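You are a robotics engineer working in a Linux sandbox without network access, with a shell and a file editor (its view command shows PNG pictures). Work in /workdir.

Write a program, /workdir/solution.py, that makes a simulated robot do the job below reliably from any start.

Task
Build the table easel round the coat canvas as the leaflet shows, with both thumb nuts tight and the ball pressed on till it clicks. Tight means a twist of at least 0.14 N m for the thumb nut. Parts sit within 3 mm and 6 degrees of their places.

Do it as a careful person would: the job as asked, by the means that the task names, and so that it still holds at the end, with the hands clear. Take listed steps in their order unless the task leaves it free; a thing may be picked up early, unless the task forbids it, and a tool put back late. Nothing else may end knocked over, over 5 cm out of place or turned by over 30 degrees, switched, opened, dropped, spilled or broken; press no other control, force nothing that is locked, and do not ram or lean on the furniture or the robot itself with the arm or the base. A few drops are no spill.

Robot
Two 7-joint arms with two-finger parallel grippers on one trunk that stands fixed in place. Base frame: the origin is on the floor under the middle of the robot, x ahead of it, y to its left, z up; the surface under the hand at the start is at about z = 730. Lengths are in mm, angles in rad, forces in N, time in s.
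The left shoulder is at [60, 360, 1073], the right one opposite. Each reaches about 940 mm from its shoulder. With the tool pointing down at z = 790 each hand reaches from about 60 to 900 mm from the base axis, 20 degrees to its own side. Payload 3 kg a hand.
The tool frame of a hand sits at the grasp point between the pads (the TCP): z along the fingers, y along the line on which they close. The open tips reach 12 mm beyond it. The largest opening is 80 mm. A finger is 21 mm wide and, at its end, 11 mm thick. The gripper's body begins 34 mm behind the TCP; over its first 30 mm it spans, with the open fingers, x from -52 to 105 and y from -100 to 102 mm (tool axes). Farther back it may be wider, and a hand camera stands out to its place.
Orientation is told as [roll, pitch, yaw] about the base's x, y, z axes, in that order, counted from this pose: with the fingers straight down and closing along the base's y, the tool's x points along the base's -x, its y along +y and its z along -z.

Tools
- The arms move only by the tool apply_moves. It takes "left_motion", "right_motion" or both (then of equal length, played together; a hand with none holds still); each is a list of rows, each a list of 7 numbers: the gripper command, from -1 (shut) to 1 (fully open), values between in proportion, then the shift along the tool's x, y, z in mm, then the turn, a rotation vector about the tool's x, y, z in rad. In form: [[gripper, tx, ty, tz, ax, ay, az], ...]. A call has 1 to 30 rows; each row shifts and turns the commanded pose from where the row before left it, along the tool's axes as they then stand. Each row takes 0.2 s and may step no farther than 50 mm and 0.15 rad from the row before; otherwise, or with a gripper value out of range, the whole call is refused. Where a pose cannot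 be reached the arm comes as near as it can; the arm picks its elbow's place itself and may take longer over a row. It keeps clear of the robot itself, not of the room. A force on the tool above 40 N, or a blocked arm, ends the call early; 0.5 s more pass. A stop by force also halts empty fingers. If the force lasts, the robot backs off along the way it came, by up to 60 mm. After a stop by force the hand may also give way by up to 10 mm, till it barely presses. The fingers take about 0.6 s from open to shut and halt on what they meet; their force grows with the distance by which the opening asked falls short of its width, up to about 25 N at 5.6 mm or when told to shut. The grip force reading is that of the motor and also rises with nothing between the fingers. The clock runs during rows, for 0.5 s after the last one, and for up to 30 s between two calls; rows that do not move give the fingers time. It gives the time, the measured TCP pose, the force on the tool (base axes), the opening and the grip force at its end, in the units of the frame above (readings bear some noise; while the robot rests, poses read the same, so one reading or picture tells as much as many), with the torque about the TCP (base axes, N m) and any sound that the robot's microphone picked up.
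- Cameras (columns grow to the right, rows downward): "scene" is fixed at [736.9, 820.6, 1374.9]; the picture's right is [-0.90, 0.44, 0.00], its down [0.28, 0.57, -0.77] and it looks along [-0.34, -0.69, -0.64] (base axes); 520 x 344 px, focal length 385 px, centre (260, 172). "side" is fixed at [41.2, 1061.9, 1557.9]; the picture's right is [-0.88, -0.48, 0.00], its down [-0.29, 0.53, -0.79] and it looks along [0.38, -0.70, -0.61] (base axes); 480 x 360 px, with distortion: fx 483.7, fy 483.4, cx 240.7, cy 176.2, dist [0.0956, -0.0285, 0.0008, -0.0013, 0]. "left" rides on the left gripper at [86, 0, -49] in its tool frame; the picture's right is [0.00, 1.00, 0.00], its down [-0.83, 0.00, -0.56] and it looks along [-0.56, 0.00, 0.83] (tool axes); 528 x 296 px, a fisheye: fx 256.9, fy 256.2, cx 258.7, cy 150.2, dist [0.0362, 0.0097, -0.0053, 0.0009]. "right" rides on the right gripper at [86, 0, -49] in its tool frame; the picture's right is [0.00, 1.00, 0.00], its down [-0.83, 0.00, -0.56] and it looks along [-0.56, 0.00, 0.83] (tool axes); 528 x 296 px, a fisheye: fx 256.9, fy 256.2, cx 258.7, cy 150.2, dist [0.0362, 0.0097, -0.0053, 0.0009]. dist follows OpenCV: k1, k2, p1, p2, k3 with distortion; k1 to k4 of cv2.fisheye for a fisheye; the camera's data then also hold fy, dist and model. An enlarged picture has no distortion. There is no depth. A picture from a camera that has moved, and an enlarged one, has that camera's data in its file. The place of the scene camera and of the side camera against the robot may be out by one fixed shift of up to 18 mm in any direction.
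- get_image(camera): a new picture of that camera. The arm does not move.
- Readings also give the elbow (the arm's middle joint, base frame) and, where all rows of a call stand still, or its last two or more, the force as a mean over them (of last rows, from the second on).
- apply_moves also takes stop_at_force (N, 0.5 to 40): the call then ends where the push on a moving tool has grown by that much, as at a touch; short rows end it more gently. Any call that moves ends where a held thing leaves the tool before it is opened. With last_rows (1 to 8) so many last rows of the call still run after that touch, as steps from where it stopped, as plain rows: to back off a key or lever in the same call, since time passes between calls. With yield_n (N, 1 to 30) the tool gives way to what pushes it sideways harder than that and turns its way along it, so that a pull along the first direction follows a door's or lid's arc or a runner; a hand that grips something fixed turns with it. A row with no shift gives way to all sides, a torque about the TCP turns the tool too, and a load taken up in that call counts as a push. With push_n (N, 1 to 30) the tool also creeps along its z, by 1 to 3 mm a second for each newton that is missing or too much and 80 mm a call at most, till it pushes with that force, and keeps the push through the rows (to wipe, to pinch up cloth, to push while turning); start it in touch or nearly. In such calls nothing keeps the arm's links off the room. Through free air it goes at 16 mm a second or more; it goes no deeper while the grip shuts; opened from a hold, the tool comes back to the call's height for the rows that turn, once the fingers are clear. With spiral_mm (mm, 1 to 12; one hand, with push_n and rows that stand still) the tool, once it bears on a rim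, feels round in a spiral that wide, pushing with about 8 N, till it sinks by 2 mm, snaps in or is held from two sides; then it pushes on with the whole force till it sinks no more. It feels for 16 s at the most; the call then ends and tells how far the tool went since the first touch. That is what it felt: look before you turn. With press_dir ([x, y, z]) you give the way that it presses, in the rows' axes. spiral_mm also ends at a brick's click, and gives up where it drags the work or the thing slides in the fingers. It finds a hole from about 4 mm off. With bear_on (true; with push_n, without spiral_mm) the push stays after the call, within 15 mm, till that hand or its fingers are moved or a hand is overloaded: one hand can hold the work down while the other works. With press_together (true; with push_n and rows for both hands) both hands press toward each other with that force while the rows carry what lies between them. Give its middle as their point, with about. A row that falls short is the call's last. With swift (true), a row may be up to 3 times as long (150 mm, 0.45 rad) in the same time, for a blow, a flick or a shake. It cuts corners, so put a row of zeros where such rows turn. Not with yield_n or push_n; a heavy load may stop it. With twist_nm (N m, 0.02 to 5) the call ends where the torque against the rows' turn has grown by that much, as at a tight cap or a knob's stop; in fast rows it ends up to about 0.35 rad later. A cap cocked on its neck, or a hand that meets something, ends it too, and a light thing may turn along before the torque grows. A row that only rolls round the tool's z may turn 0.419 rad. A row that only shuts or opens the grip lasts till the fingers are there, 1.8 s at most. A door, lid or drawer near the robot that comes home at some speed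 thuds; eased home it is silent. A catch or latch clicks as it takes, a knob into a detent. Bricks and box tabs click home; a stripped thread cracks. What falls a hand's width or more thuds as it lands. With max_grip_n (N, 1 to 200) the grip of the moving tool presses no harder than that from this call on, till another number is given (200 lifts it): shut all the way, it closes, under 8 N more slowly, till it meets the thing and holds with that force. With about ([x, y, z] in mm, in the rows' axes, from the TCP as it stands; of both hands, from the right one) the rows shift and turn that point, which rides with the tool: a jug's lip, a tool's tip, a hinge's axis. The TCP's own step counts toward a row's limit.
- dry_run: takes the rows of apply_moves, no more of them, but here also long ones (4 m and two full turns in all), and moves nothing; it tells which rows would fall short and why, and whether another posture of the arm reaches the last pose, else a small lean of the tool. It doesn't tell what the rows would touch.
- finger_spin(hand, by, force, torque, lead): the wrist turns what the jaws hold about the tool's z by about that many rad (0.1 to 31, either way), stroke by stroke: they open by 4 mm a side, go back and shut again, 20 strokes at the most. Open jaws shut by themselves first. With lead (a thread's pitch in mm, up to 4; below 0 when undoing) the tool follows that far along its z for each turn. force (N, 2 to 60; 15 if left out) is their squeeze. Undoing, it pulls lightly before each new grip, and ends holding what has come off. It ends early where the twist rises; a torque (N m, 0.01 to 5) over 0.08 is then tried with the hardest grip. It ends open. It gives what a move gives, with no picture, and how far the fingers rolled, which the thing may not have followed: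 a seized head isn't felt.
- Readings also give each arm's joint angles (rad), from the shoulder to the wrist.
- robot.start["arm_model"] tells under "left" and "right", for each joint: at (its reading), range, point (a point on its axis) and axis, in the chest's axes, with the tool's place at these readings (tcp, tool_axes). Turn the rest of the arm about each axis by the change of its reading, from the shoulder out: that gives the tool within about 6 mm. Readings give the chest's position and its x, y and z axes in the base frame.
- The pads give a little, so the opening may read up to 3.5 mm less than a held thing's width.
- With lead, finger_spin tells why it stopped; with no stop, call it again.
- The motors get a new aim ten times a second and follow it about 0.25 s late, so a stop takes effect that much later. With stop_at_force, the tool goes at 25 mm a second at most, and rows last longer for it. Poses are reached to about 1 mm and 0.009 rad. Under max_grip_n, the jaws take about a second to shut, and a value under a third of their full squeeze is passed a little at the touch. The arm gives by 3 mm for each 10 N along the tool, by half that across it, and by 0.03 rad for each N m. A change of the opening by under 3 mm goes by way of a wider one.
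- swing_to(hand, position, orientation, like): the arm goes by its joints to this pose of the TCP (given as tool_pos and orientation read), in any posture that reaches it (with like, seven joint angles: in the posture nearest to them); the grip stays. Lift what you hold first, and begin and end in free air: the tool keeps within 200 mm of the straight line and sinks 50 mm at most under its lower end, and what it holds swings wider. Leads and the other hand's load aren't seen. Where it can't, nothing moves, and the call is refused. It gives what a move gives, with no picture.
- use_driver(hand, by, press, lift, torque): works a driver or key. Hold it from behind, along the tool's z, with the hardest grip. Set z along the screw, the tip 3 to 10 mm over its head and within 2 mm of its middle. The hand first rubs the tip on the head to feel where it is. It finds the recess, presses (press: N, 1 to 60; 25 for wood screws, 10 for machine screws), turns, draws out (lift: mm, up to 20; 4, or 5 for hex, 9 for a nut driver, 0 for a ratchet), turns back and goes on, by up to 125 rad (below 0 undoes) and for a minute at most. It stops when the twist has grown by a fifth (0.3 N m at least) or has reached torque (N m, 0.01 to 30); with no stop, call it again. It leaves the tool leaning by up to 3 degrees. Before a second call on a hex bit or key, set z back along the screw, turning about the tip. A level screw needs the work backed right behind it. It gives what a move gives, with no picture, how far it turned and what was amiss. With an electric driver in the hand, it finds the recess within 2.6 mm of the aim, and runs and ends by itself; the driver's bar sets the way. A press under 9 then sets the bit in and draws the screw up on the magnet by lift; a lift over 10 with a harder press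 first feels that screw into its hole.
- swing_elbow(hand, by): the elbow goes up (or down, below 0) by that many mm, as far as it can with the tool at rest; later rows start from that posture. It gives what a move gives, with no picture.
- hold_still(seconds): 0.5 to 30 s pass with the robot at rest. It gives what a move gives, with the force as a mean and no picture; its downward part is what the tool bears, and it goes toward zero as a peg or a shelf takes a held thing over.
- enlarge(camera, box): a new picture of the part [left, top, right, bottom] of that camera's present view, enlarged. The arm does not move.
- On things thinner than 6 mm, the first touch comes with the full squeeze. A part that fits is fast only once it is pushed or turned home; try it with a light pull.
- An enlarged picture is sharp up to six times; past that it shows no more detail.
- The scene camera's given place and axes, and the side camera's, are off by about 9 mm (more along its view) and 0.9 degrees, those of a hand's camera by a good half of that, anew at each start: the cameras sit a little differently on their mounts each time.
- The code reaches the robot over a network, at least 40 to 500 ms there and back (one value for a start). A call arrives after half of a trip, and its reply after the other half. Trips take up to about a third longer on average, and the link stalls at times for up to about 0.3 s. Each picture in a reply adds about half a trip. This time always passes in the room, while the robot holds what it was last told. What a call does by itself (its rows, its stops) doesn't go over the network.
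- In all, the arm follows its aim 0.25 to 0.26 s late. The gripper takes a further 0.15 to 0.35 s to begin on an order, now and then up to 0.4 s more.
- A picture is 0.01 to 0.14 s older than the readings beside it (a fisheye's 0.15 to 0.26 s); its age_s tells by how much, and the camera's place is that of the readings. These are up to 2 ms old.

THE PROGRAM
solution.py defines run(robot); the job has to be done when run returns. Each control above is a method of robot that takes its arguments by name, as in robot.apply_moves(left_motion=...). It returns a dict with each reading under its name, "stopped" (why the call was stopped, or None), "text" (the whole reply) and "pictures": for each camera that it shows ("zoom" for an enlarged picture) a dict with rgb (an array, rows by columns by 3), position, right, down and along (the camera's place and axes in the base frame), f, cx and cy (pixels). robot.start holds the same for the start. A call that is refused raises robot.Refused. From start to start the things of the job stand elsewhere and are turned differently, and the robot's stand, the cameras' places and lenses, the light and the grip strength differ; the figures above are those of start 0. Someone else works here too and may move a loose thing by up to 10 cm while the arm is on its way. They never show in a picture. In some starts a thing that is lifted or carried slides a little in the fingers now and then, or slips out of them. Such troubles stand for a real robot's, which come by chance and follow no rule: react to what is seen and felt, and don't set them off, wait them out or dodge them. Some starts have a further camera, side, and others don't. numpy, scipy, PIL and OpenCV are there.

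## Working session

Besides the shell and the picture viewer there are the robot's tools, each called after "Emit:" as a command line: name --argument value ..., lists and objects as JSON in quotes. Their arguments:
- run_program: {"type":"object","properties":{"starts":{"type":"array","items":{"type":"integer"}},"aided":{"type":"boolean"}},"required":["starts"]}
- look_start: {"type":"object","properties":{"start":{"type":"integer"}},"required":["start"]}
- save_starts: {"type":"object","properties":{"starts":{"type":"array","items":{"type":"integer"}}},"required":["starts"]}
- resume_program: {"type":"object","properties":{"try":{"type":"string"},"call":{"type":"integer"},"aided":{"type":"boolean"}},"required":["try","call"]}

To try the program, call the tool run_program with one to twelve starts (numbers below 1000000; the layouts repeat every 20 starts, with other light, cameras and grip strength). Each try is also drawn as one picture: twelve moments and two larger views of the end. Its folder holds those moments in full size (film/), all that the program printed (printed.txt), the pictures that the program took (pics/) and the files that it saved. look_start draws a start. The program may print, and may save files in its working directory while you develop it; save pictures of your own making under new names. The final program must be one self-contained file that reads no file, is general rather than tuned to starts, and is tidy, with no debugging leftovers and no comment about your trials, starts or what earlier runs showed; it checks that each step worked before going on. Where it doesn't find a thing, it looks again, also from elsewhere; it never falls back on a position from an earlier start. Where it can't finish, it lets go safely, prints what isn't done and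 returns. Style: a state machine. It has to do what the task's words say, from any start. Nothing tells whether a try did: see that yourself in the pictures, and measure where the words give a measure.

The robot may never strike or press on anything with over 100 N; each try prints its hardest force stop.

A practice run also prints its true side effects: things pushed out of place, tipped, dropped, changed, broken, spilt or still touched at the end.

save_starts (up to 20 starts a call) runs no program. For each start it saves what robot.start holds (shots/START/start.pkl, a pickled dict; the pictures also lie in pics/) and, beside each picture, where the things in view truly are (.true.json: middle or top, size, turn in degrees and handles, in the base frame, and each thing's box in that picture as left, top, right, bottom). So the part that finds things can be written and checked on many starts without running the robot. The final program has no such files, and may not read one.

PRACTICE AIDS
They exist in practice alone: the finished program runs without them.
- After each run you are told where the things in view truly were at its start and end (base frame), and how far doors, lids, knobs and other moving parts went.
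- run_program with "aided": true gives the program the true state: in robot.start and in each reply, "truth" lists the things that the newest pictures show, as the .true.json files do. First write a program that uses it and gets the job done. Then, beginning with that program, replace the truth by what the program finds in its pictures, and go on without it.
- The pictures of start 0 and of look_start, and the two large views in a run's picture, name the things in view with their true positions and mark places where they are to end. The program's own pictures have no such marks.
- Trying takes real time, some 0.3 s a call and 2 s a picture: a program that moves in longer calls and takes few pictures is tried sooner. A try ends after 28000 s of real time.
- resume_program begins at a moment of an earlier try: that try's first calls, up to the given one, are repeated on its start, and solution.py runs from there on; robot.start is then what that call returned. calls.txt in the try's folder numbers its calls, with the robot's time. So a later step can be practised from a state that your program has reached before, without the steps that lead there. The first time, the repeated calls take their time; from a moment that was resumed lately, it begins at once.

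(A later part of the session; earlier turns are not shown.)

```bash
cd /workdir; cat src/i_steps.py src/j_handling.py
```

```text
# ---------------------------------------------------------------------------
# The leaflet's steps, and the easel as it grows
# ---------------------------------------------------------------------------

SOCKET_DEPTH, MAST_DEPTH = 19.4, 13.0
LEDGE_LEVEL = PEG_HOLE + 6.35
RAIL_TOP = SHOULDER + 18
HOVER = 16.0               # how far from its hole a part waits while it is lined up


def on_easel(x, y, z, R=None):
    """A pose in the box's axes; x, y and z count along the leaning easel, from between the uprights' feet."""
    return SOCKETS @ frame((x, y, z - SOCKET_DEPTH), R)


# place: the part's pose in the box's axes; on: the earlier steps' parts that it fits to;
# way: its offsets from that place, in its own axes, from where it enters outward.
Step = namedtuple('Step', 'name kind place on way')
SIDE_Y = {'right': -POST_Y, 'left': POST_Y}
UPRIGHTS = ['right upright', 'left upright']
STEPS = [
    *[Step(f'{side} upright', 'upright', on_easel(0, y, 0), ['box'], [SOCKET_DEPTH * Z])
      for side, y in SIDE_Y.items()],
    *[Step(f'{side} peg', 'peg', on_easel(PEG_PIN - 7, y, PEG_HOLE, swing(Z, -X)), [f'{side} upright'], [PEG_PIN * Z])
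      for side, y in SIDE_Y.items()],
    Step('ledge', 'ledge', on_easel(0, 0, LEDGE_LEVEL), UPRIGHTS,
         [(SHOULDER - LEDGE_LEVEL) * Z, (STUD_TOP - LEDGE_LEVEL) * Z]),
    Step('head rail', 'rail', on_easel(0, 0, SHOULDER), UPRIGHTS, [(STUD_TOP - SHOULDER) * Z]),
    *[Step(f'{side} thumb nut', 'nut', on_easel(0, y, RAIL_TOP), [f'{side} upright'], [(STUD_TOP - RAIL_TOP) * Z])
      for side, y in SIDE_Y.items()],
    Step('mast', 'mast', on_easel(0, 0, RAIL_TOP - MAST_DEPTH), ['head rail'], [MAST_DEPTH * Z]),
    Step('canvas', 'canvas', on_easel(-22.5, 0, LEDGE_LEVEL + 12), ['ledge'], [5 * Z, 11 * Z, 11 * Z - 8 * X]),
    Step('clamp', 'clamp', on_easel(0, 0, LEDGE_LEVEL + 162), ['mast'], [27 * Z, 37 * Z]),
    Step('ball', 'ball', on_easel(0, 0, RAIL_TOP - MAST_DEPTH + 88), ['mast'], [10 * Z]),
    Step('drawer', 'drawer', frame((-77.5, 0, SLOT_Z[0] + 0.5)), ['box'], [-118.5 * X]),
    Step('pot', 'pot', frame((*RING, DECK)), ['box'], [6.5 * Z]),
    Step('brush', 'brush', frame((CLIP_X, 24.4, DECK + 13)), ['box'], [8 * Z])]
PLACES = {'box': np.eye(4), **{step.name: step.place for step in STEPS}}

# seek: the push (N) that tells of a rim; push: the one that takes the part home (harder level pushes
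# would slide the box); let_go: how far short of its place the hand may leave it;
# play: how far it may be off its place once it is in, along and about its axes.
Fit = namedtuple('Fit', 'seek push let_go play')
FITS = {'upright': Fit(6, 8, (0,), (0.4, 0.4, 0.3, 0.015, 0.025, 0.025)),
        'peg': Fit(3, 3.5, (0, 4, 8), (0.4, 0.4, 1.5, 0.04, 0.04, 0.1)),
        'ledge': Fit(2.5, 5, (53, 58, 70), (0.5, 0.5, 0.7, 0.02, 0.05, 0.03)),
        'rail': Fit(3, 5, (0,), (0.7, 0.7, 0.4, 0.02, 0.02, 0.04)),
        'nut': Fit(4, 4, (4.5,), (0.3, 0.3, 0.7, 0.02, 0.02, 0.1)),
        'mast': Fit(5, 7, (0,), (0.5, 0.5, 0.4, 0.04, 0.06, 0.04)),
        'canvas': Fit(3, 4, (0,), (1.5, 2.5, 0.5, 0.01, 0.06, 0.02)),
        'clamp': Fit(4, 4, (0,), (0.5, 0.5, 1.5, 0.04, 0.06, 0.05)),
        'ball': Fit(5, 30, (0,), (0.3, 0.3, 0.7, 0.03, 0.03, 0.1)),
        'drawer': Fit(2.5, 3.5, (62, 75), (1.0, 0.7, 0.4, 0.01, 0.01, 0.01)),
        'pot': Fit(4, 4, (0,), (0.4, 0.4, 0.3, 0.01, 0.01, 0.1)),
        'brush': Fit(3, 3, (0, 2, 4, 6), (0.7, 2.0, 0.7, 0.01, 0.1, 0.02))}


def offsets_in(step):
    """A part's offsets from its place: where the hand may let it go, and on out to where it waits."""
    offsets = [short * unit(step.way[0]) for short in FITS[step.kind].let_go]
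    stops = [offsets[-1], *step.way]
    stops.append(stops[-1] + HOVER * unit(stops[-1] - stops[-2]))
    for a, b in zip(stops, stops[1:]):
        offsets += list(np.linspace(a, b, int(np.linalg.norm(b - a) / 18) + 2)[1:])
    return offsets


class Easel:
    """The box and the parts that are built on it, by the names of their steps."""

    def __init__(self, world, box):
        self.world, self.box, self.parts = world, box, {'box': box}
        self.lost = False

    def place_on(self, name, step):
        return self.parts[name].pose @ inv(PLACES[name]) @ step.place

    def place(self, step, offset=(0, 0, 0)):
        """A part's pose at an offset from its place, going by how the parts that carry it really stand."""
        poses = [self.place_on(name, step) @ frame(offset) for name in step.on]
        if len(poses) == 1:
            return poses[0]
        right, left = (apply(pose, y * Y) for pose, y in zip(poses, SIDE_Y.values()))
        return tool_frame((right + left) / 2, poses[0][:3, 2] + poses[1][:3, 2], left - right)

    def miss(self, step, part, point=np.zeros(3)):
        """How far a point of a part is short of its place along the way in, and its offset across that way."""
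        axis = unit(step.way[0])
        offset = apply(inv(self.place(step)) @ part.pose, point) - point
        return offset @ axis, offset - (offset @ axis) * axis

    def berth(self, world, rig, step, part):
        """Where a step's part is built in."""
        return Berth(world, rig, part, [self.place(step, offset) for offset in offsets_in(step)], (10, 6),
                     len(FITS[step.kind].let_go), watched=True)

    def shuts_in(self, rig, part):
        """Whether the easel will be in the way of taking a loose part up, by the time of its turn."""
        turn_of_part = max((i for i, step in enumerate(STEPS) if step.kind == part.kind), default=0)
        now, then = (self.world.without(*self.world.loose()) for _ in range(2))
        then.things += [Thing(step.kind, self.box.pose @ step.place) for step in STEPS[:turn_of_part]]
        later = awkwardness(then, rig, part)
        return later > 3 and later > awkwardness(now, rig, part) + 2

    def ties(self, step, part, slack=0.0):
        """What binds a part to those that carry it, if it may be short of its place by about slack."""
        play = FITS[step.kind].play + np.r_[slack * np.abs(unit(step.way[0])), 0, 0, 0]
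        short = self.miss(step, part)[0] * unit(step.way[0]) * (slack > 0)
        joints = [y * Y for y in SIDE_Y.values()] if len(step.on) > 1 else [0 * Y]
        return [Tie(part, self.parts[name], inv(PLACES[name]) @ step.place @ frame(short),
                    certainty(play, part, part.pose @ frame(joint))) for name, joint in zip(step.on, joints)]

    def move_to(self, pose):
        self.lost, change = False, pose @ inv(self.box.pose)
        for part in self.parts.values():
            part.pose = change @ part.pose

    def follow_box(self, views):
        """The box can slide: move it, with all that is on it, to where the pictures show it."""
        box, others = self.box, self.world.screens(self.box)
        starts = [shifted(box.pose, offset) for offset in (0 * X, 6 * X, -6 * X, 6 * Y, -6 * Y)]
        pose, share = best_fit(box.shape, starts, views, others, (4, 4, 0.05, 1e-4, 1e-4, 0.03), 0.08)
        count = agreement(box.shape, pose, views, others)[1]
        note('box', p6(inv(box.pose) @ pose), share, count)  # dev
        if count > 80 and share > 0.45 and (np.array(gap(pose, box.pose)) > (2.0, 0.015)).any():
            self.move_to(pose)
        if count > 200 and share < 0.35:
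            self.lost = True
            raise Trouble('the box is no longer where it was')

    def measure(self, views, more=()):
        """Renew the poses of all that is built, and of the things in further ties, from the same pictures."""
        ties = [Tie(self.box, None, self.box.pose, certainty((1, 1, 0.05, 1e-4, 1e-4, 0.008))), *more]
        ties += [tie for step in STEPS if step.name in self.parts for tie in self.ties(step, self.parts[step.name])]
        adjust(ties, views, (4, 3, 2, 1.5, 1, 0.7), self.world.standing())
        note('easel', p6(self.box.pose), [p6(inv(v.given @ v.camera.offset) @ v.pose)[:3] for v in views])  # dev
# ---------------------------------------------------------------------------
# Taking hold, fitting in and letting go
# ---------------------------------------------------------------------------

HOPS = 14                  # how often a part is tried at a hole before it is looked at again
DIP = 3.5                  # a part has found its hole once it is this far in
CANT = 7.0                 # how much higher the second hole of the ledge or the rail is held than the first
GIVE = 0.15                # of the arm, mm for each N across the tool
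FULL_GRIP = 200.0
TIPS = {'drawer': 118.5 * X}                           # the end that goes in first, if not the origin


def come_up(arm, tool):
    """Bring the open fingers straight up to a pose round a part."""
    if (arm.feel(tool @ frame(-12 * Z), 5) or arm.feel(tool, 5, pace=2.5)) and gap(arm.pose, tool)[0] > 3.5:
        raise Trouble('the fingers met something on their way')


def shut_on(arm, width, force=FULL_GRIP):
    arm.set_opening(0, max_grip_n=force)
    if abs(arm.opening + 1 - width) > (3.5 if width > 6 else 2.8):
        raise Trouble(f'the fingers shut to {arm.opening:.0f} mm on a part that is {width:.0f} mm wide')


def grasp(arm, part, tool, grip):
    come_up(arm, tool)
    shut_on(arm, grip.width)
    note('closed', arm.opening, grip.width, p6(inv(tool) @ arm.pose), arm.force)  # dev
    arm.held, arm.width = part, grip.width
    arm.grasp = grip.pose @ frame(apply(inv(tool), arm.pose[:3, 3]) * (1, 0, 1))


def back_out(world, arm):
    """Draw the hand straight back till it is clear, or as far as the arm reaches."""
    space = Space(world, arm)
    poses = np.array([arm.aim @ frame(-distance * Z) for distance in (20, 40, STROKE, 80, 100, 120, 140)])
    poses = poses[:max(np.cumprod(arm.chain.solve(poses, arm.q)[1] < 5).sum(), 1)]
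    arm.move(next((pose for pose in poses[2:] if space.hand(pose, arm.opening) > 15), poses[:3][-1]))


def release(world, arm, opening):
    arm.held = None
    arm.set_opening(opening)
    note('released', arm.force, arm.opening)  # dev
    back_out(world, arm)


def get_clear(world, arm):
    """Open an idle hand that has shut on something, and take it away from what it is close to."""
    if arm.grip == -1 and arm.opening > 2:
        arm.set_opening(arm.opening + 10)
    space = Space(world, arm)
    if min(space.hand(arm.pose, arm.opening), space.height(arm.pose, arm.opening) - 15) < 12:
        back_out(world, arm)


class Insertion:
    """Feeds a held part into its place with a light touch. Each further attempt searches more widely."""

    def __init__(self, arm, easel, step, attempt):
        self.arm, self.easel, self.step, self.part = arm, easel, step, arm.held
        self.axis, self.entry = unit(step.way[0]), np.linalg.norm(step.way[0])
        self.spread = 0.3 + 0.15 * min(attempt, 4)
        self.aside = np.zeros(3)
        self.point = TIPS.get(step.kind, np.zeros(3))      # the point of the part that is being fed

    def straight(self, distance):
        return self.easel.place(self.step, distance * self.axis)

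    def canted(self, name, distance, other):
        """The part with one hole over the named upright at a distance, and the second hole at another."""
        hole = PLACES[name][1, 3] * Y
        over = apply(self.easel.place_on(name, self.step), hole + distance * self.axis)
        cant = turn((distance - other) / (2 * hole[1]) * X)
        return frame(over, self.straight(distance)[:3, :3]) @ cant @ frame(-hole)

    def tool(self, pose):
        return pose @ frame(self.aside) @ self.arm.grasp

    def miss(self):
        return self.easel.miss(self.step, self.part, self.point)

    def approach(self, way):
        """Go by the way's outer points to just before the hole."""
        for pose in way:
            if self.arm.feel(self.tool(pose), 4, pace=2.5) and self.miss()[0] > self.entry + DIP + 2:
                raise Trouble(f'the {self.step.name} met something on its way in')
            self.arm.trim()

    def feed(self, pose_at, goal, force, pace):
        """Advance till the part is that short of its place.

        Where it catches on the rim, it is lifted and tried just beside; where it binds inside, it gives way.
        """
        arm, across = self.arm, swing(Z, self.axis)[:, :2]
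        for tries in range(1, HOPS + 1):
            stopped, (depth, offset) = arm.feel(self.tool(pose_at(goal)), force, pace), self.miss()
            push = self.straight(0)[:3, :3].T @ arm.force
            note('  caught' if stopped else '  fed', depth, tries, offset, 'aside', self.aside, 'F', push)  # dev
            if not stopped or depth < max(goal, 0) + 1.8:
                return
            if depth > self.entry - 2.5:
                lifted = pose_at(max(depth + 2.5, self.entry + 1.5))
                above = self.tool(lifted)
                self.aside = self.spread * np.sqrt(tries) * across @ (np.cos(2.4 * tries), np.sin(2.4 * tries))
                arm.move(above, self.tool(lifted), pace=2)
                arm.trim()
            else:
                self.aside = self.aside + GIVE * across @ across.T @ push
                arm.move(self.tool(pose_at(depth + 1)), pace=2)
        raise Trouble(f'the {self.step.name} does not find its way in')

    def enter(self):
        """Find the way into the hole, or onto one upright and then the other."""
        step, seek = self.step, FITS[self.step.kind].seek
        before, inside = self.entry + DIP, self.entry - DIP
        way = [self.easel.place(step, offset) for offset in step.way[:0:-1]]
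        if len(step.on) == 1:
            self.approach([*way, self.straight(before)])
            self.feed(self.straight, inside, seek, 0.5)
            self.aside = 0.7 * self.miss()[1]
            return
        near, far = sorted(step.on, key=lambda name: abs(PLACES[name][1, 3] - self.arm.grasp[1, 3]))
        for name, pose_at in ((near, lambda distance: self.canted(near, distance, distance + CANT)),
                              (far, lambda distance: self.canted(far, distance, inside))):
            self.point = PLACES[name][1, 3] * Y
            self.approach([*way * (name == near), pose_at(before)])
            self.feed(pose_at, inside, seek, 0.5)
            self.aside = np.zeros(3)
        self.point = np.zeros(3)

    def drive(self, goal):
        """Go on from just inside the hole; slowly at the end."""
        force = FITS[self.step.kind].push
        for short, pace in ((max(goal, 4), 3 if self.entry > 25 else 1.2), (goal, 0.7)):
            if self.miss()[0] > short + 2.5:
                self.feed(self.straight, short, force, pace)

    def press(self):
        """Go on till the part bears with its whole push, wherever that is."""
        self.arm.feel(self.tool(self.straight(-14)), FITS[self.step.kind].push, pace=0.7)
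        note('  pressed', self.miss(), self.straight(0)[:3, :3].T @ self.arm.force)  # dev


# ---------------------------------------------------------------------------
# Turning a thumb nut
# ---------------------------------------------------------------------------

NUT_WIDTH, NUT_LEAD = 23.4, 1.0
NUT_TWIST = 0.21           # N m; a good margin over what counts as tight
NUT_TOUCH = 0.09           # the twist that tells of the seat
LIGHT_GRIP = 10.0          # the fingers slip at this grip before the box would turn


def plan_stroke(world, rig, nut, seat):
    """The best run of tool poses clockwise round a nut, and the option that it begins with.

    The tool leans as far as the arm's reach calls for, and still turns about the thread.
    """
    berth, best = Berth(world, rig, nut, [seat, seat @ frame(2 * Z)], (9,)), (HOPELESS, None, None)
    turns = symmetries('nut')[::-1]
    for arm, lean in itertools.product(rig.arms, np.arange(-32, 33, 8) * DEG):
        height = 3 + FINGER_TIP * np.cos(lean) + FINGER_HALF * abs(np.sin(lean))
        holds = turns @ tool_frame(height * Z, rot(lean * Y) @ -Z, Y)
        costs, postures, _ = berth.strains(arm, holds)
        for i in np.flatnonzero(costs < 5):
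            costs[i] += berth.rate(holds[i], NUT_WIDTH)[0] + HOPELESS * (berth.space.links(postures[i], arm) < 20)
        for first, count in itertools.product(range(len(turns)), range(4, 14)):
            run = np.arange(first, first + count) % len(turns)
            cost = costs[run].max() + 10 / count + 2 * abs(lean)
            if cost < best[0] and np.abs(np.diff(postures[run], axis=0)).max() < 0.7:
                rises = NUT_LEAD / len(turns) * np.arange(count)[::-1]
                stroke = [seat @ frame(rise * Z) @ hold for rise, hold in zip(rises, holds[run])]
                best = cost, stroke, Option(cost, arm, None, stroke[0], NUT_WIDTH + 9, posture=postures[first])
    if not best[1]:
        raise Trouble('the fingers cannot get at the thumb nut')
    return best[1:]


def turn_once(arm, stroke, pace, grip, twist):
    """Grip a nut, turn it along some poses, and come back open; tells whether a twist ended the turn."""
    opening = 40 * (arm.grip + 1)
    shut_on(arm, NUT_WIDTH, grip)
    before = arm.force, arm.moment  # dev
    stopped = arm.follow(stroke[1:], pace, twist_nm=twist)
    note('  stroke', stopped, gap(stroke[0], arm.pose), 'F', before[0], arm.force, 'M', before[1], arm.moment, arm.opening)  # dev
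    arm.set_opening(opening)
    arm.move(*stroke[np.argmin([gap(pose, arm.pose)[1] for pose in stroke])::-1], pace=18)
    if stopped and 'twist' not in stopped and 'torque' not in stopped:
        raise Trouble(f'the turn of the thumb nut was stopped: {stopped}')
    return bool(stopped)


def screw_down(arm, stroke, height):
    """Turn a nut, that is about that high over its seat, down its thread; tells whether it got tight."""
    for _ in range(int((height + 2) / NUT_LEAD * 24 / (len(stroke) - 1)) + 1):
        if turn_once(arm, stroke, 18, LIGHT_GRIP, NUT_TOUCH):
            if any(turn_once(arm, stroke[:4], 3.8, FULL_GRIP, NUT_TWIST) for _ in range(3)):
                return True
    return False


def unscrew(arm, stroke, turns):
    arm.move(*stroke, pace=18)
    for _ in range(int(turns * 24 / (len(stroke) - 1)) + 1):
        turn_once(arm, stroke[::-1], 10, FULL_GRIP, 2 * NUT_TWIST)
    arm.move(*stroke[::-1], pace=18)
```

```bash
cd /workdir; cat src/k_builder.py
```

```text
# ---------------------------------------------------------------------------
# The state machine
# ---------------------------------------------------------------------------

State = enum.Enum('State', 'SURVEY FORESEE NEXT_STEP FIND PICK CARRY HAND_OVER PUT_DOWN ALIGN INSERT CONFIRM '
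                           'SCREW VERIFY PUSH RECOVER FINISH GIVE_UP DONE')
AT_EASEL = (State.INSERT, State.CONFIRM, State.SCREW, State.PUSH)
PATIENCE = 12              # how often one step may come back to the same state


class Builder:
    """Builds the easel step by step. Each state is a method that gives the next state."""

    def __init__(self, robot):
        self.rig, self.world = Rig(robot), World()
        self.scout, self.easel = Scout(self.rig, self.world), None
        self.state, self.failed = State.SURVEY, None
        self.visits = Counter()            # of each state, in the present step
        self.step = self.part = self.arm = None
        self.views = None                  # of the part where it lies
        self.option = None                 # the planned use of a grip
        self.errands = []                  # parts that are only to be set aside, the last one first
        self.set_aside = []                # in the present step
        self.way_back = None               # the part's pose and the fingers' opening where it was taken
        self.fastened = False              # the nut has been felt to be tight, or the ball heard to click
        self.doubts = 0                    # looks in a row that did not show the part in its place
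        self.reviews = 0

    def run(self):
        while self.state is not State.DONE:
            checkpoint(self)  # dev
            self.visits[self.state] += 1
            try:
                self.state = getattr(self, self.state.name.lower())()
            except Trouble as trouble:
                print(f'{self.state.name}: {trouble}')
                note('TROUBLE', trouble)  # dev
                if self.state is not State.RECOVER:
                    self.failed = self.state
                if self.option and self.state not in (State.FIND, State.VERIFY, State.RECOVER):
                    self.option.arm.snags.append(self.option.tool)
                self.state = State.RECOVER
            if self.visits[self.state] >= PATIENCE:
                self.state = State.GIVE_UP

    # ----- measuring the present step's part against its place -----

    def place(self, offset=(0, 0, 0)):
        return self.easel.place(self.step, offset)

    def shortfall(self):
        return self.easel.miss(self.step, self.part)[0]

    def watch(self, points, ahead=()):
        """Pictures of some points, from the working hand and from the free one at several places.

        They are chosen to tell best where things are across the part's way in. The free hand ends
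        well clear of the poses ahead of the working one.
        """
        watcher, middle = self.rig.other(self.arm), points.mean(0)
        size = 2 * np.linalg.norm(points - middle, axis=1).max() + 60
        axis = self.place()[:3, :3] @ unit(self.step.way[0])
        views = [self.arm.picture(middle, size)]

        def dislike(directions):
            sights = [unit(view.eye - middle) * (1 if i else 0.6) for i, view in enumerate(views)]
            known = 1.05 * np.eye(3) + sum(s @ s * np.eye(3) - np.outer(s, s) for s in sights)
            spread = np.linalg.inv(known - directions[:, :, None] * directions[:, None])
            return (2.5 * np.log(np.trace(spread, axis1=1, axis2=2) - spread @ axis @ axis)
                    + sum(2.0 * (directions @ sight > 0.97) for sight in sights[1:]))

        for distance, clear_of in ((170, ()), (170, ()), (250, ahead))[:3 if ahead else 2]:
            if go_and_see(self.world, watcher, points, max(distance, size), dislike, [self.part], clear_of,
                          (54, 41, 29, 17)):
                views.append(watcher.picture(middle, size))
            elif clear_of:
                park(self.world, watcher)
        return views

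    def glance(self):
        """A picture of the part from each hand as it stands."""
        return [arm.picture(self.part.centre, 2 * self.part.shape.radius + 60) for arm in self.rig.arms]

    def with_box(self, views):
        """The views and a wider one, after they have been used to follow the box."""
        views = [*views, self.rig.other(self.arm).picture(self.easel.box.centre, 280)]
        self.easel.follow_box(views)
        return views

    def play(self):
        """The certainty of the held part's pose: it can slide between the pads and turn about their line."""
        tilt = 0.02 if self.part.kind in ROUND else 0.003
        return certainty((4, 0.2, 4, tilt, 0.02 if self.part.kind == 'ball' else 0.07, tilt), self.part, self.arm.pose)

    def measure_grasp(self, views):
        """See how the part lies in the fingers."""
        arm, part, others = self.arm, self.part, self.world.screens(self.part)
        slides = [np.eye(4), *[frame(d * axis) for d in (-6, 6) for axis in (X, Z)], turn(0.13 * Y), turn(-0.13 * Y)]
        starts = [arm.pose @ slide @ inv(arm.grasp) for slide in slides[:5 if part.kind == 'ball' else 7]]
        pose, share = best_fit(part.shape, starts, views, others, self.play(), 0.06)
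        note('in hand', p6(inv(arm.pose) @ pose @ arm.grasp), share)  # dev
        part.pose, arm.grasp = pose, inv(pose) @ arm.pose
        return share

    def measure_held(self, views):
        """Renew the poses of the held part and of the easel from the same pictures."""
        arm, part = self.arm, self.part
        self.measure_grasp(views)
        self.easel.measure(self.with_box(views), [Tie(part, None, part.pose, self.play())])
        note('joint', p6(inv(arm.pose) @ part.pose @ arm.grasp), 'supports', [p6(inv(self.easel.box.pose @ PLACES[name]) @ self.easel.parts[name].pose) for name in self.step.on])  # dev
        snap(self.state.name, views, [(t.shape, t.pose) for t in (part, *self.easel.parts.values())], self.world.screens())  # dev
        arm.grasp = inv(part.pose) @ arm.pose

    def locate(self, views):
        """Look for the loose part along its way in; tells whether it is there."""
        part, step, views = self.part, self.step, self.with_box(views)
        others, axis = self.world.screens(part), unit(step.way[0])
        starts = [self.place(short * axis) for short in np.arange(0, max(self.shortfall(), 0) + 6, 5)]
        play = FITS[step.kind].play + np.r_[0.7 + 3 * np.abs(axis), 0, 0, 0]
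        last, part.pose = part.pose, starts[0]
        part.pose = best_fit(part.shape, starts, views, others, certainty(play, part, starts[0]))[0]
        self.easel.measure(views, self.easel.ties(step, part, slack=3))
        share, count = agreement(part.shape, part.pose, views, others, 0.7)
        note('locate', p6(inv(self.place()) @ part.pose), share, count)  # dev
        snap(self.state.name, views, [(t.shape, t.pose) for t in (part, *self.easel.parts.values())], self.world.screens())  # dev
        if share < 0.55 or count < 30:
            part.pose = last
            return False
        return True

    # ----- states -----

    def survey(self):
        self.world.things, self.world.mat = [], None
        self.scout.survey()
        note('world', p6(self.world.mat.pose), p6(self.scout.box.pose), self.scout.missing(), [p6(a.camera.offset) for a in self.rig.arms])  # dev
        self.easel = Easel(self.world, self.scout.box)
        return State.FORESEE

    def foresee(self):
        """Parts that the growing easel would shut in are to be set aside first."""
        self.errands = [part for part in self.world.loose() if self.easel.shuts_in(self.rig, part)]
        note('errands', [(t.kind, t.centre) for t in self.errands])  # dev
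        return State.NEXT_STEP

    def next_step(self):
        self.visits.clear()
        self.fastened, self.option, self.set_aside = False, None, []
        for arm in self.rig.arms:
            arm.snags = []
        self.step = next((step for step in STEPS if step.name not in self.easel.parts), None)
        return State.FIND if self.step else State.FINISH

    def berth(self, world):
        return None if self.errands else self.easel.berth(world, self.rig, self.step, self.part)

    def plan_from_table(self, world):
        return plan_route(world, self.rig, self.part, plan_takes(world, self.rig, self.part), self.berth(world))

    def find(self):
        """Look at the part, and choose a grip from which it can go on; what is in the way is set aside first."""
        wanted = self.errands[-1] if self.errands else Thing(self.step.kind, self.place())
        part, self.views = self.scout.find(wanted.kind, wanted.centre)
        self.part = part
        route, snagged = self.plan_from_table(self.world), self.visits[State.PICK] > 1 + self.visits[State.CARRY]
        if route.cost > 7 or snagged:
            points = [outline_points(part)]
            if not self.errands:
                points += [apply(self.place(offset), part.shape.vertices) for offset in offsets_in(self.step)]
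            movable = [thing for thing in self.world.loose() if thing not in (part, *self.errands, *self.set_aside)]
            thing = hindrance(self.world, np.vstack(points), movable, route.cost + 3 * snagged, self.plan_from_table)
            note('hindrance', route.cost, thing and thing.kind)  # dev
            if thing:
                self.errands.append(thing)
                return State.FIND
        if not route.by:
            if self.errands:
                return self.end_errand()
            raise Trouble(f'the {self.step.name} cannot be gripped where it lies')
        self.option = route.option.before
        note('part', p6(self.part.pose), 'plan', route.by, self.option.arm.side, self.option.cost, route.option.cost, 'grip', p6(self.option.grip.pose), 'z', self.option.tool[:3, 2], self.option.opening)  # dev
        return State.PICK

    def end_errand(self):
        self.set_aside += [self.part, self.errands.pop()]
        self.visits.clear()
        return State.FIND

    def pick(self):
        """Take a last look at the part from above it, and take it up."""
        take, part = self.option, self.part
        arm = self.arm = self.scout.take_turn(take.arm)
        arm.set_opening(take.opening)
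        travel(self.world, arm, take.tool @ frame(-STROKE * Z), take.posture)
        view, others = arm.picture(part.centre, 2 * part.shape.radius + 30), self.world.screens(part)
        pose = fit(part.shape, part.pose, [*self.views, view], (2, 1.5, 1, 0.7), (2, 2, 1, 0.003, 0.003, 0.03), others)
        share, count = agreement(part.shape, pose, [view], others, 1.0)
        note('last look', p6(inv(part.pose) @ pose), share, count)  # dev
        snap('pick', [*self.views, view], [(part.shape, pose)], others)  # dev
        if count > 15 and share < 0.45:
            raise Trouble(f'the {part.kind} is no longer where it was')
        self.way_back = pose, take.opening
        grasp(arm, part, pose @ inv(part.pose) @ take.tool, take.grip)
        arm.move(shifted(arm.aim, 15 * Z), shifted(arm.aim, 60 * Z))
        return State.CARRY

    def holds(self):
        return [Option(0, self.arm, Grip(self.arm.grasp, self.arm.width, 0))]

    def back_again(self):
        """The option of putting the held part back where it was taken."""
        pose, opening = self.way_back
        return self.holds()[0]._replace(tool=pose @ self.arm.grasp, opening=max(opening, self.arm.width + 7))

    def carry(self):
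        """Take the part to where it waits at the easel, or else see to a change of the grip."""
        arm, berth = self.arm, self.berth(self.world)
        route = plan_route(self.world, self.rig, self.part, self.holds(), berth)
        if not route.by:
            self.option = self.back_again()
            return State.PUT_DOWN
        self.option = route.option
        note('route', route.by, route.option.cost, 'z', route.option.tool[:3, 2], 'x', route.option.tool[:3, 0], route.option.opening, route.option.stop)  # dev
        if route.by != 'direct':
            return State.HAND_OVER if route.by == 'hand_over' else State.PUT_DOWN
        arm.grasp = inv(berth.way[0]) @ self.option.tool
        goal = berth.way[-1] @ arm.grasp
        if gap(arm.pose, goal)[0] > 20 or not try_travel(self.world, arm, goal, arm.q):
            travel(self.world, self.scout.take_turn(arm), goal, self.option.posture)
        return State.ALIGN

    def hand_over(self):
        giver, taker, part, passing = self.arm, self.option.arm, self.part, self.option
        self.scout.take_turn(giver)
        if not any(try_travel(self.world, giver, pose) for pose in meetings(self.world, giver, passing)):
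            raise Trouble('the hands find no place to meet')
        taker.set_opening(passing.opening)
        planned = giver.grasp
        self.measure_grasp(self.watch(outline_points(part)))
        if (np.array(gap(inv(planned), inv(giver.grasp))) > (2.5, 0.08)).any():
            return State.CARRY
        moved = (giver.pose @ inv(giver.grasp) - giver.pose @ inv(planned))[:3, 3]
        tool = giver.pose @ passing.tool
        tool = tool @ frame((moved @ tool[:3, 1]) * Y)
        travel(self.world, taker, tool @ frame(-STROKE * Z))
        hold = inv(giver.pose @ inv(planned)) @ giver.pose @ passing.tool
        grasp(taker, part, tool, passing.grip._replace(pose=hold))
        self.arm = taker
        release(self.world, giver, giver.width + PASSING_SPARE)
        park(self.world, giver)
        return State.CARRY

    def put_down(self):
        arm, put = self.scout.take_turn(self.arm), self.option
        travel(self.world, arm, shifted(put.tool, 60 * Z), put.posture)
        if not (arm.feel(shifted(put.tool, 8 * Z), 3) or arm.feel(shifted(put.tool, -8 * Z), 3, pace=1.2)):
            raise Trouble('the table was not felt')
        note('put', p6(inv(put.tool) @ arm.pose))  # dev
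        release(self.world, arm, put.opening)
        return self.end_errand() if self.errands else State.FIND

    def align(self):
        """Measure how the part lies in the fingers and against its place."""
        arm, part, step = self.arm, self.part, self.step
        ahead = [self.place(offset) @ arm.grasp for offset in offsets_in(step)[::2]]
        ahead += [arm.pose, ahead[0] @ frame(-STROKE * Z)]
        entry = apply(self.place(step.way[-1]), part.shape.vertices[::1 + len(part.shape.vertices) // 40])
        planned = arm.grasp
        self.measure_held(self.watch(np.vstack([outline_points(part), entry]), ahead))
        return State.CARRY if (np.array(gap(planned, arm.grasp)) > (4, 0.08)).any() else State.INSERT

    def insert(self):
        """Bring the part to the mouth of its hole, find the way in with a light touch, and push it home."""
        step = self.step
        insertion = Insertion(self.arm, self.easel, step, self.visits[State.INSERT])
        self.rig.heard = ''
        insertion.enter()
        if step.kind in ('nut', 'ball'):
            insertion.press()
        else:
            insertion.drive(FITS[step.kind].let_go[self.option.stop] or -4.0)
        self.fastened = 'click' in self.rig.heard
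        note('heard', [line for line in self.rig.heard.split('\n') if not line.startswith(('left', 'right', 'chest', 'clock', 'stopped in'))])  # dev
        return State.CONFIRM

    def confirm(self):
        """Let go only when the pictures show that the part has gone in."""
        step = self.step
        self.measure_held(self.glance())
        depth, aside = self.easel.miss(step, self.part, TIPS.get(step.kind, np.zeros(3)))
        note('confirm', p6(inv(self.place()) @ self.part.pose))  # dev
        if depth > max(np.linalg.norm(step.way[0]) - 2.5, 3) or depth < -6 or np.linalg.norm(aside) > 3.5:
            raise Trouble(f'the {step.name} did not go in')
        release(self.world, self.arm, self.option.opening)
        return State.SCREW if step.kind == 'nut' else State.VERIFY

    def screw(self):
        """Turn the nut down its stud till it is tight. One that has bound on the way is first turned back."""
        stroke, self.option = plan_stroke(self.world, self.rig, self.part, self.place())
        note('stroke plan', self.option.arm.side, self.option.cost, len(stroke), stroke[0][:3, 2], stroke[-1][:3, 2], self.option.posture)  # dev
        arm = self.arm = self.scout.take_turn(self.option.arm)
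        arm.set_opening(self.option.opening)
        travel(self.world, arm, stroke[0] @ frame(-STROKE * Z), self.option.posture)
        come_up(arm, stroke[0])
        if self.fastened:
            unscrew(arm, stroke, 1.5)
        self.fastened = screw_down(arm, stroke, max(self.shortfall(), 0) + 1.5 * self.fastened)
        back_out(self.world, arm)
        arm.set_opening(60, max_grip_n=FULL_GRIP)
        return State.VERIFY

    def verify(self):
        """See that the part is there, and how far in."""
        part, kind = self.part, self.step.kind
        points = np.vstack([outline_points(part), apply(self.place() @ inv(part.pose), outline_points(part))])
        watching = gap(self.rig.other(self.arm).pose, rest_pose(self.rig.other(self.arm)))[0] > 10
        if not (watching and self.locate(self.glance())) and not self.locate(self.watch(points)):
            return self.not_there()
        self.doubts = 0
        again = State.SCREW if kind == 'nut' else State.PUSH
        if self.shortfall() > (1.5 if self.visits[again] < 2 else 2.5):
            return again
        if kind in ('nut', 'ball') and not self.fastened and self.visits[again] < 3:
            return again
        part.built_in, self.easel.parts[self.step.name] = True, part
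        return State.NEXT_STEP

    def not_there(self):
        """The part is not seen in its place: look with the other hand, and then for where it has gone."""
        self.doubts += 1
        if self.doubts < 2:
            self.arm = self.rig.other(self.arm)
            return State.VERIFY
        print(f'The {self.step.name} is not in its place.')
        self.doubts, self.fastened = 0, False
        self.scout.look_for(self.part)
        return State.FIND

    def push(self):
        """Press the part home with the fingertips."""
        axis, out = unit(self.step.way[0]), self.shortfall() + 12
        way = [self.place(short * axis) for short in np.linspace(0, out, int(out / 18) + 2)]
        options = Berth(self.world, self.rig, self.part, way, (0,)).extend(
            fresh_options(self.rig.arms, pokes(self.step.kind)))
        if not options:
            raise Trouble(f'the fingers cannot get at the {self.step.name}')
        option = self.option = options[0]
        arm, hold = self.scout.take_turn(option.arm), inv(way[0]) @ option.tool
        self.arm, start = arm, way[-1] @ hold
        note('reach', arm.side, option.cost, p6(hold), option.tool[:3, 2])  # dev
        arm.set_opening(0)
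        travel(self.world, arm, start @ frame(-30 * Z), option.posture)
        arm.move(start)
        force = FITS[self.step.kind].push * min(1 + 0.3 * (self.visits[State.PUSH] - 1), 2)
        end = self.place((-14 if self.step.kind == 'ball' else -3) * axis) @ hold
        self.rig.heard = ''
        stopped = arm.feel(end, min(force, 37), pace=1.0)
        self.fastened |= 'click' in self.rig.heard
        note('pushed', stopped, p6(inv(self.place()) @ arm.pose @ inv(hold)), arm.force, self.fastened)  # dev
        arm.move(start)
        back_out(self.world, arm)
        arm.set_opening(60)
        return State.VERIFY

    def recover(self):
        """Get the hands clear, and take the step up again from where it stands."""
        world, part = self.world, self.part
        for arm in self.rig.arms:
            if not arm.held:
                get_clear(world, arm)
        if self.failed in (State.SURVEY, State.FORESEE, State.FINISH):
            return self.failed
        holder = next((arm for arm in self.rig.arms if arm.held), None)
        if holder:
            self.arm = holder
            if self.failed in AT_EASEL:
                offsets = offsets_in(self.step)
                near = np.argmin([gap(self.place(offset), part.pose)[0] for offset in offsets])
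                holder.move(*[self.place(offset) @ holder.grasp for offset in offsets[near + 1:] or offsets[-1:]],
                            pace=3)
            elif world.lift(part.shape, part.pose) < 30:
                holder.move(shifted(holder.aim, 50 * Z))
        if self.easel.lost:
            self.easel.move_to(self.scout.find_box())
        if holder:
            return State.CARRY
        if self.failed in (*AT_EASEL, State.VERIFY):
            return State.VERIFY
        if part in world.loose() and world.lift(part.shape, part.pose) > 14:
            self.scout.look_for(part)
        elif self.failed is State.PICK and self.visits[State.PICK] % 3 == 2:
            self.scout.take_stock()
        return State.FIND

    def finish(self):
        """Take the hands away."""
        for arm in self.rig.arms:
            park(self.world, arm)
        print('The easel is built.')
        return State.DONE

    def give_up(self):
        """Put down what is held, take the hands away, and tell what is not done."""
        for arm in self.rig.arms:
            with contextlib.suppress(Trouble):
                if arm.held:
                    self.arm, self.option = arm, self.back_again()
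                    self.put_down()
            with contextlib.suppress(Trouble):
                if arm.held:
                    arm.feel(shifted(arm.aim, -500 * Z), 3)
                    release(self.world, arm, arm.width + 10)
                get_clear(self.world, arm)
                park(self.world, arm)
        done = self.easel.parts if self.easel else ()
        print('Not done:', ', '.join(step.name for step in STEPS if step.name not in done))
        return State.DONE


def run(robot):
    cv2.setNumThreads(1)
    Builder(robot).run()
```

```bash
cd /workdir; cat src/d_arms.py; cat build.py
```

```text
# ---------------------------------------------------------------------------
# The arms: their reach, their outline, and their commands
# ---------------------------------------------------------------------------

SIDES = ('left', 'right')
TOOL_DOWN = np.diag([-1.0, 1.0, -1.0])
MOUNT = frame((86.2, 0, -48.6), tool_frame((0, 0, 0), (-0.5636, 0, 0.8260), (-0.8260, 0, -0.5636))[:3, :3])
LENS = (257.0, np.array([258.7, 150.2]), np.array([528, 296]))    # focal length, centre, size
FINGER_TIP, FINGER_HALF = 12.0, 10.5


class Trouble(Exception):
    """A step did not work out."""


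class Refusal(Trouble):
    """The robot would not carry out a command."""


@functools.lru_cache(maxsize=None)
def hand_boxes(opening):
    """The hand as boxes in tool axes: middles and half sizes. The first eight are the fingers."""
    spans = [((-FINGER_HALF, FINGER_HALF), sorted((side * opening / 2, side * (opening / 2 + thickness))), z)
             for side in (-1, 1)
             for thickness, z in ((12.5, (5, FINGER_TIP)), (16.5, (-4, 5)), (20.5, (-14, -4)), (26, (-36, -14)))]
    spans += [((-32, 30.5), (-101, 102), (-112, -34)), ((-44, 44), (-92, 92), (-152, -110)),     # body and wrist
              ((-52, -30), (-18, 18), (-83, -45)), ((-39, -30), (-27, 27), (-83, -45))]
    spans += [(x, (-half, half), z) for x, half, z in (                                           # the camera
        ((30, 40), 6, (-100, -70)), ((30, 45), 11, (-112, -81)), ((40, 62), 6, (-93, -76)), ((62, 80), 11, (-88, -68)),
        ((84, 97), 14, (-84, -50)), ((73, 103), 14, (-82, -59)), ((74, 109), 14, (-76, -67)))]
    spans = np.array(spans, float)
    return spans.mean(2), (spans[..., 1] - spans[..., 0]) / 2


def box_corners(middles, halves):
    signs = np.array(list(itertools.product((-1, 1), repeat=3)))
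    return middles[:, None] + signs * halves[:, None]


def box_distance(points, middles, halves):
    """Each point's distance from the nearest of the boxes; below 0 inside."""
    points, middles, halves = (np.asarray(a.T, np.float32, 'C') for a in (points, middles, halves))
    out = np.abs(points[:, None] - middles[..., None]) - halves[..., None]
    return (np.sqrt((np.maximum(out, 0) ** 2).sum(0)) + np.minimum(out.max(0), 0)).min(0)


@functools.lru_cache(maxsize=None)
def hand_shape(opening):
    shape = Shape()
    for corners in box_corners(*hand_boxes(opening)):
        shape.solid(corners)
    return shape.done(spacing=7.0)


@functools.lru_cache(maxsize=None)
def finger_shape(opening):
    """The fingers, a little enlarged, as they screen the hand's own camera."""
    shape = Shape()
    middles, halves = hand_boxes(opening)
    for corners in box_corners(middles[:8], halves[:8] + (0, 1, 0)):
        shape.solid(corners)
    return shape.done(spacing=30.0)


class Chain:
    """One arm's joints, for many postures at a time."""

    def __init__(self, model, chest):
        self.at = np.array(model['at'])
        self.low, self.high = np.array(model['range']).T
        self.middle = (self.low + self.high) / 2
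        self.points = apply(chest, model['point'])
        self.axes = unit(model['axis']) @ chest[:3, :3].T
        self.tool = chest @ frame(model['tcp'], np.array(model['tool_axes']).T)
        self.skews = np.array([np.cross(np.eye(3), a) for a in self.axes])

    def forward(self, q):
        """Tool poses, and the points and axes of the joints."""
        q = np.atleast_2d(q) - self.at
        R, t = np.tile(np.eye(3), (len(q), 1, 1)), np.zeros((len(q), 3))
        points, axes = [], []
        for angle, point, axis, K in zip(q.T, self.points, self.axes, self.skews):
            points.append(R @ point + t)
            axes.append(R @ axis)
            R = R @ (np.eye(3) + np.sin(angle)[:, None, None] * K
                     + (1 - np.cos(angle))[:, None, None] * (K @ K))
            t = points[-1] - R @ point
        T = np.tile(np.eye(4), (len(q), 1, 1))
        T[:, :3, :3], T[:, :3, 3] = R @ self.tool[:3, :3], R @ self.tool[:3, 3] + t
        return T, np.stack(points, 1), np.stack(axes, 1)

    def _guess(self, targets):
        """An elbow-up posture that faces each target, with the hand rolled to suit."""
        q = np.tile([0, 0.1, 0, 1.9, 0, 1.1, -0.8], (len(targets), 1))
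        out = targets[:, :3, 3] - 200 * targets[:, :3, 2] - self.points[0]
        q[:, 0] = np.arctan2(out[:, 1], out[:, 0]) * np.sign(self.axes[0, 2])
        T, _, axes = self.forward(q)
        D = T[:, :3, :3].transpose(0, 2, 1) @ targets[:, :3, :3]
        roll = np.arctan2(D[:, 1, 0] - D[:, 0, 1], D[:, 0, 0] + D[:, 1, 1])
        q[:, 6] += roll * np.sign((axes[:, 6] * T[:, :3, 2]).sum(1))
        q[:, 6] -= 2 * np.pi * np.round((q[:, 6] - self.middle[6]) / (2 * np.pi))
        return q

    def solve(self, targets, start=None):
        """Joint angles for the poses, and how much strain each means (inf: out of reach)."""
        targets = np.reshape(targets, (-1, 4, 4))
        q = self._guess(targets) if start is None else np.array(np.broadcast_to(start, (len(targets), 7)))
        half, size, busy = self.high - self.middle - 0.03, np.ones(len(q)), np.arange(len(q))
        for i in range(40):
            now = np.clip(q[busy], self.middle - half, self.middle + half)
            T, points, axes = self.forward(now)
            error = np.hstack([(targets[busy, :3, 3] - T[:, :3, 3]) / 300, Rotation.from_matrix(
                targets[busy, :3, :3] @ T[:, :3, :3].transpose(0, 2, 1)).as_rotvec()])
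            q[busy], size[busy] = now, np.linalg.norm(error, axis=1)
            outward = (now - self.middle) / half
            J = np.concatenate([np.cross(axes, T[:, None, :3, 3] - points) / 300, axes], 2)
            pull = -(0.15 * now * [0, 0, 1, 0, 0.15, 0, 0] + 0.3 * outward ** 15) * (i < 28)
            wanted = error / np.maximum(1, size[busy] / 0.4)[:, None] - np.einsum('nji,nj->ni', J, pull)
            free = J * (1.02 - outward ** 24)[..., None]            # a joint near its end is spared
            damped = free.transpose(0, 2, 1) @ J + 0.002 * np.eye(6)
            going = (i < 39) & ((i < 16) | (size[busy] > 5e-4))
            q[busy[going]] += (pull + (free @ np.linalg.solve(damped, wanted[..., None]))[..., 0])[going]
            busy = busy[going]
            if not len(busy):
                break
        room = np.minimum(q - self.low, self.high - q)
        strain = ((np.maximum(0, 1 - room / 0.35) ** 2).sum(1) * 3 + 0.25 * q[:, 2] ** 2 + 0.08 * q[:, 4] ** 2
                  + 6 * np.maximum(0, 0.95 - q[:, 3]) ** 2 + 40 * np.maximum(0, 0.75 - q[:, 3]) ** 2
                  + 2 * np.maximum(0, 0.35 - q[:, 5]) ** 2)
        return q, np.where(size < 2e-3, strain, np.inf)

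    def pieces(self, q):
        """The arm up to the hand as rods: their ends and radii."""
        T, points, _ = self.forward(q)
        shoulder, bend, elbow, wrist, last = points[0, [1, 2, 3, 4, 6]]
        back = T[0, :3, 2]
        return [(shoulder, bend, 75), (elbow, wrist, 62), (wrist, last - 112 * back, 52),
                (last - 112 * back, last - 45 * back, 47)]

    def links(self, q):
        """Balls that cover those rods: middles and radii."""
        pieces = list(zip(self.pieces(q), (5, 10, 4, 4)))
        return (np.vstack([np.linspace(a, b, n) for (a, b, _), n in pieces]),
                np.concatenate([np.full(n, r) for (_, _, r), n in pieces]))


class Arm:
    """One arm with its gripper and camera."""

    def __init__(self, rig, side):
        self.rig, self.side = rig, side
        self.outward = Y if side == 'left' else -Y
        self.chain = Chain(rig.start['arm_model'][side],
                           frame(rig.start['chest position'], np.array(rig.start['chest axes']).T))
        self.camera = Camera()
        self.held, self.grasp = None, None    # the part in the fingers, and the tool's pose in its axes
        self.width = 0.0                      # of the part, where it is held
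        self.snags = []                       # tool poses that have led to trouble in the present step
        self.read(rig.start)
        self.aim = self.pose                  # the commanded pose
        self.grip = 1.0

    def read(self, reply):
        R = Rotation.from_euler('xyz', reply[self.side + '_orientation']).as_matrix() @ TOOL_DOWN
        self.pose = frame(reply[self.side + '_tool_pos'], R)
        self.q = np.array(reply[self.side + '_joint angles'])
        self.force = np.array(reply[self.side + '_ft_force'])
        self.opening = reply[self.side + '_opening']
        self.moment = np.array(reply[self.side + '_moment'])  # dev
        if self.held:
            self.held.pose = self.pose @ inv(self.grasp)

    def rows(self, poses, pace):
        rows, last = [], self.aim
        for pose in poses:
            distance, angle = gap(last, pose)
            n, first = int(np.ceil(max(distance / pace, angle / min(0.008 * pace, 0.14), 1e-6))), last
            for i in range(n):
                following = between(first, pose, (i + 1) / n)
                step, last = inv(last) @ following, following
                rows.append([self.grip, *map(float, step[:3, 3]), *map(float, rotvec(step))])
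        return rows

    def send(self, rows, **options):
        """Play rows, and keep track of the commanded pose."""
        reply = self.rig.call('apply_moves', **{self.side + '_motion': rows}, **options)
        start, stopped = self.aim, reply['stopped']
        for row in rows:
            self.aim = self.aim @ frame(row[1:4], rot(row[4:]))
        if stopped and "row's line" in stopped:
            line, gone = (np.r_[T[:3, 3], 200 * rotvec(T)] for T in (inv(start) @ self.aim, inv(start) @ self.pose))
            self.aim = between(start, self.aim, gone @ line / (line @ line + 1e-9))
        elif stopped:
            self.aim = self.pose
        self.check_hold()
        return reply

    def follow(self, poses, pace, **options):
        """Play poses one after the other; gives why the arm stopped early, or None."""
        rows = self.rows(poses, pace)
        for i in range(0, len(rows), 30):
            stopped = self.send(rows[i:i + 30], **options)['stopped']
            if stopped:
                return stopped
        return None

    def move(self, *poses, pace=8.0):
        """Go along straight lines through free air."""
        stopped = self.follow(poses, pace)
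        distance, angle = gap(self.pose, self.aim)
        if stopped or distance > 8 or angle > 0.05:
            self.aim = self.pose
            raise (Trouble if stopped else Refusal)(f'the {self.side} arm did not get there: {stopped or "it fell short"}')

    def feel(self, pose, force, pace=5.0):
        """Go slowly and straight to a pose; tells whether a push of that force ended it first."""
        return bool(self.follow([pose], pace, stop_at_force=force))

    def trim(self):
        """Take some of the miss of a free move for a lasting one, which the next moves make up for."""
        self.aim = between(self.aim, self.pose, 0.35)

    def swing(self, pose, posture):
        """Go through free air by the joints, so that the elbow ends where it is meant to."""
        angles = Rotation.from_matrix(pose[:3, :3] @ TOOL_DOWN).as_euler('xyz')
        reply = self.rig.call('swing_to', hand=self.side, position=pose[:3, 3].tolist(),
                              orientation=angles.tolist(), like=posture.tolist())
        self.aim = pose
        if reply['stopped'] or gap(self.pose, pose)[0] > 6:
            self.aim = self.pose
            self.check_hold()
            raise Trouble(f'the {self.side} arm was stopped: {reply["stopped"]}')
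        self.check_hold()

    def check_hold(self):
        if self.held and self.opening < max(self.width - 7, 1):
            kind, self.held = self.held.kind, None
            raise Trouble(f'the {kind} slipped out of the fingers')

    def set_opening(self, width, **options):
        self.grip = float(np.clip(width / 40 - 1, -1, 1))
        self.send([[self.grip, 0, 0, 0, 0, 0, 0]], **options)

    def outline(self):
        """The hand and the arm, as they screen the other hand's camera."""
        rods, ball = Shape(), unit([v for v in itertools.product((-1, 0, 1), repeat=3) if any(v)])
        for a, b, radius in self.chain.pieces(self.q):
            rods.solid(np.vstack([a + radius * ball, b + radius * ball]))
        return [(hand_shape(round(self.opening)), self.pose), (rods.done(300.0), np.eye(4))]

    def picture(self, point, size):
        """An enlarged picture of about size mm round a point."""
        self.rig.come_to_rest()
        focal, centre, frame_size = LENS
        q = apply(inv(self.pose @ MOUNT @ self.camera.offset), point)
        off = max(np.hypot(q[0], q[1]), 1e-6)
        angle = np.arctan2(off, q[2])
        middle = centre + focal * angle * (1 + 0.036 * angle ** 2) * q[:2] / off
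        half = float(np.clip(focal * np.arctan(size / 2 / np.linalg.norm(q)), 30, 147))
        middle = np.clip(middle, half, frame_size - half)
        box = [int(v) for v in (*(middle - half), *(middle + half))]
        picture = self.rig.robot.enlarge(camera=self.side, box=box)['pictures']['zoom']
        view = View(picture, self.camera)
        self.pose = view.given @ inv(MOUNT)
        if self.held:
            self.held.pose = self.pose @ inv(self.grasp)
        view.screens = [(finger_shape(round(self.opening)), self.pose), *self.rig.other(self).outline()]
        return view


class Rig:
    """Both arms, kept up to date with each reply of the robot."""

    def __init__(self, robot):
        self.robot, self.start = robot, robot.start
        self.arms = [Arm(self, side) for side in SIDES]
        self.resting = True
        self.heard = ''                       # all that the robot has told since this was last cleared

    def other(self, arm):
        return self.arms[arm is self.arms[0]]

    def call(self, tool, **arguments):
        try:
            reply = getattr(self.robot, tool)(**arguments)
        except self.robot.Refused as refusal:
            raise Refusal(f'{tool} was refused: {refusal}') from None
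        for arm in self.arms:
            arm.read(reply)
        self.resting = tool == 'hold_still'
        self.heard += reply['text']
        return reply

    def come_to_rest(self):
        """Pictures are older than their readings, so the arms must have stood for a moment."""
        if not self.resting:
            self.call('hold_still', seconds=0.6)
"""build.py -> final solution.py ; build.py dev [key=value ...] -> with harness (stop=regex, resume=ckfile, state=, script=)"""
import glob,sys,json,re,os
text='\n\n'.join(open(f).read() for f in sorted(glob.glob('/workdir/src/*.py')))
if sys.argv[1:]:
    text+='\n\n'+open('/workdir/dev/harness.py').read(); cfg={'resume':{}}
    for a in sys.argv[2:]:
        k,v=a.split('=',1)
        if k=='resume':
            run,pat=v.split(':'); f=sorted(glob.glob(f'/workdir/runs/{run}*/ck/*{pat}*'))
            f=f[0]; cfg['resume'][re.search(r'start(\d+)',f).group(1)]=f; print('try',f.split('/')[3],'call',int(os.path.basename(f).split('_')[0]),os.path.basename(f))
        else: cfg[k]='/workdir/'+v if k=='script' else v
    json.dump(cfg,open('/workdir/dev/cfg.json','w'))
else: text=''.join(l for l in text.splitlines(True) if not l.rstrip().endswith('# dev'))
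compile(text,'solution.py','exec')
open('/workdir/solution.py','w').write(text)
print(len(text.splitlines()),'lines')
```

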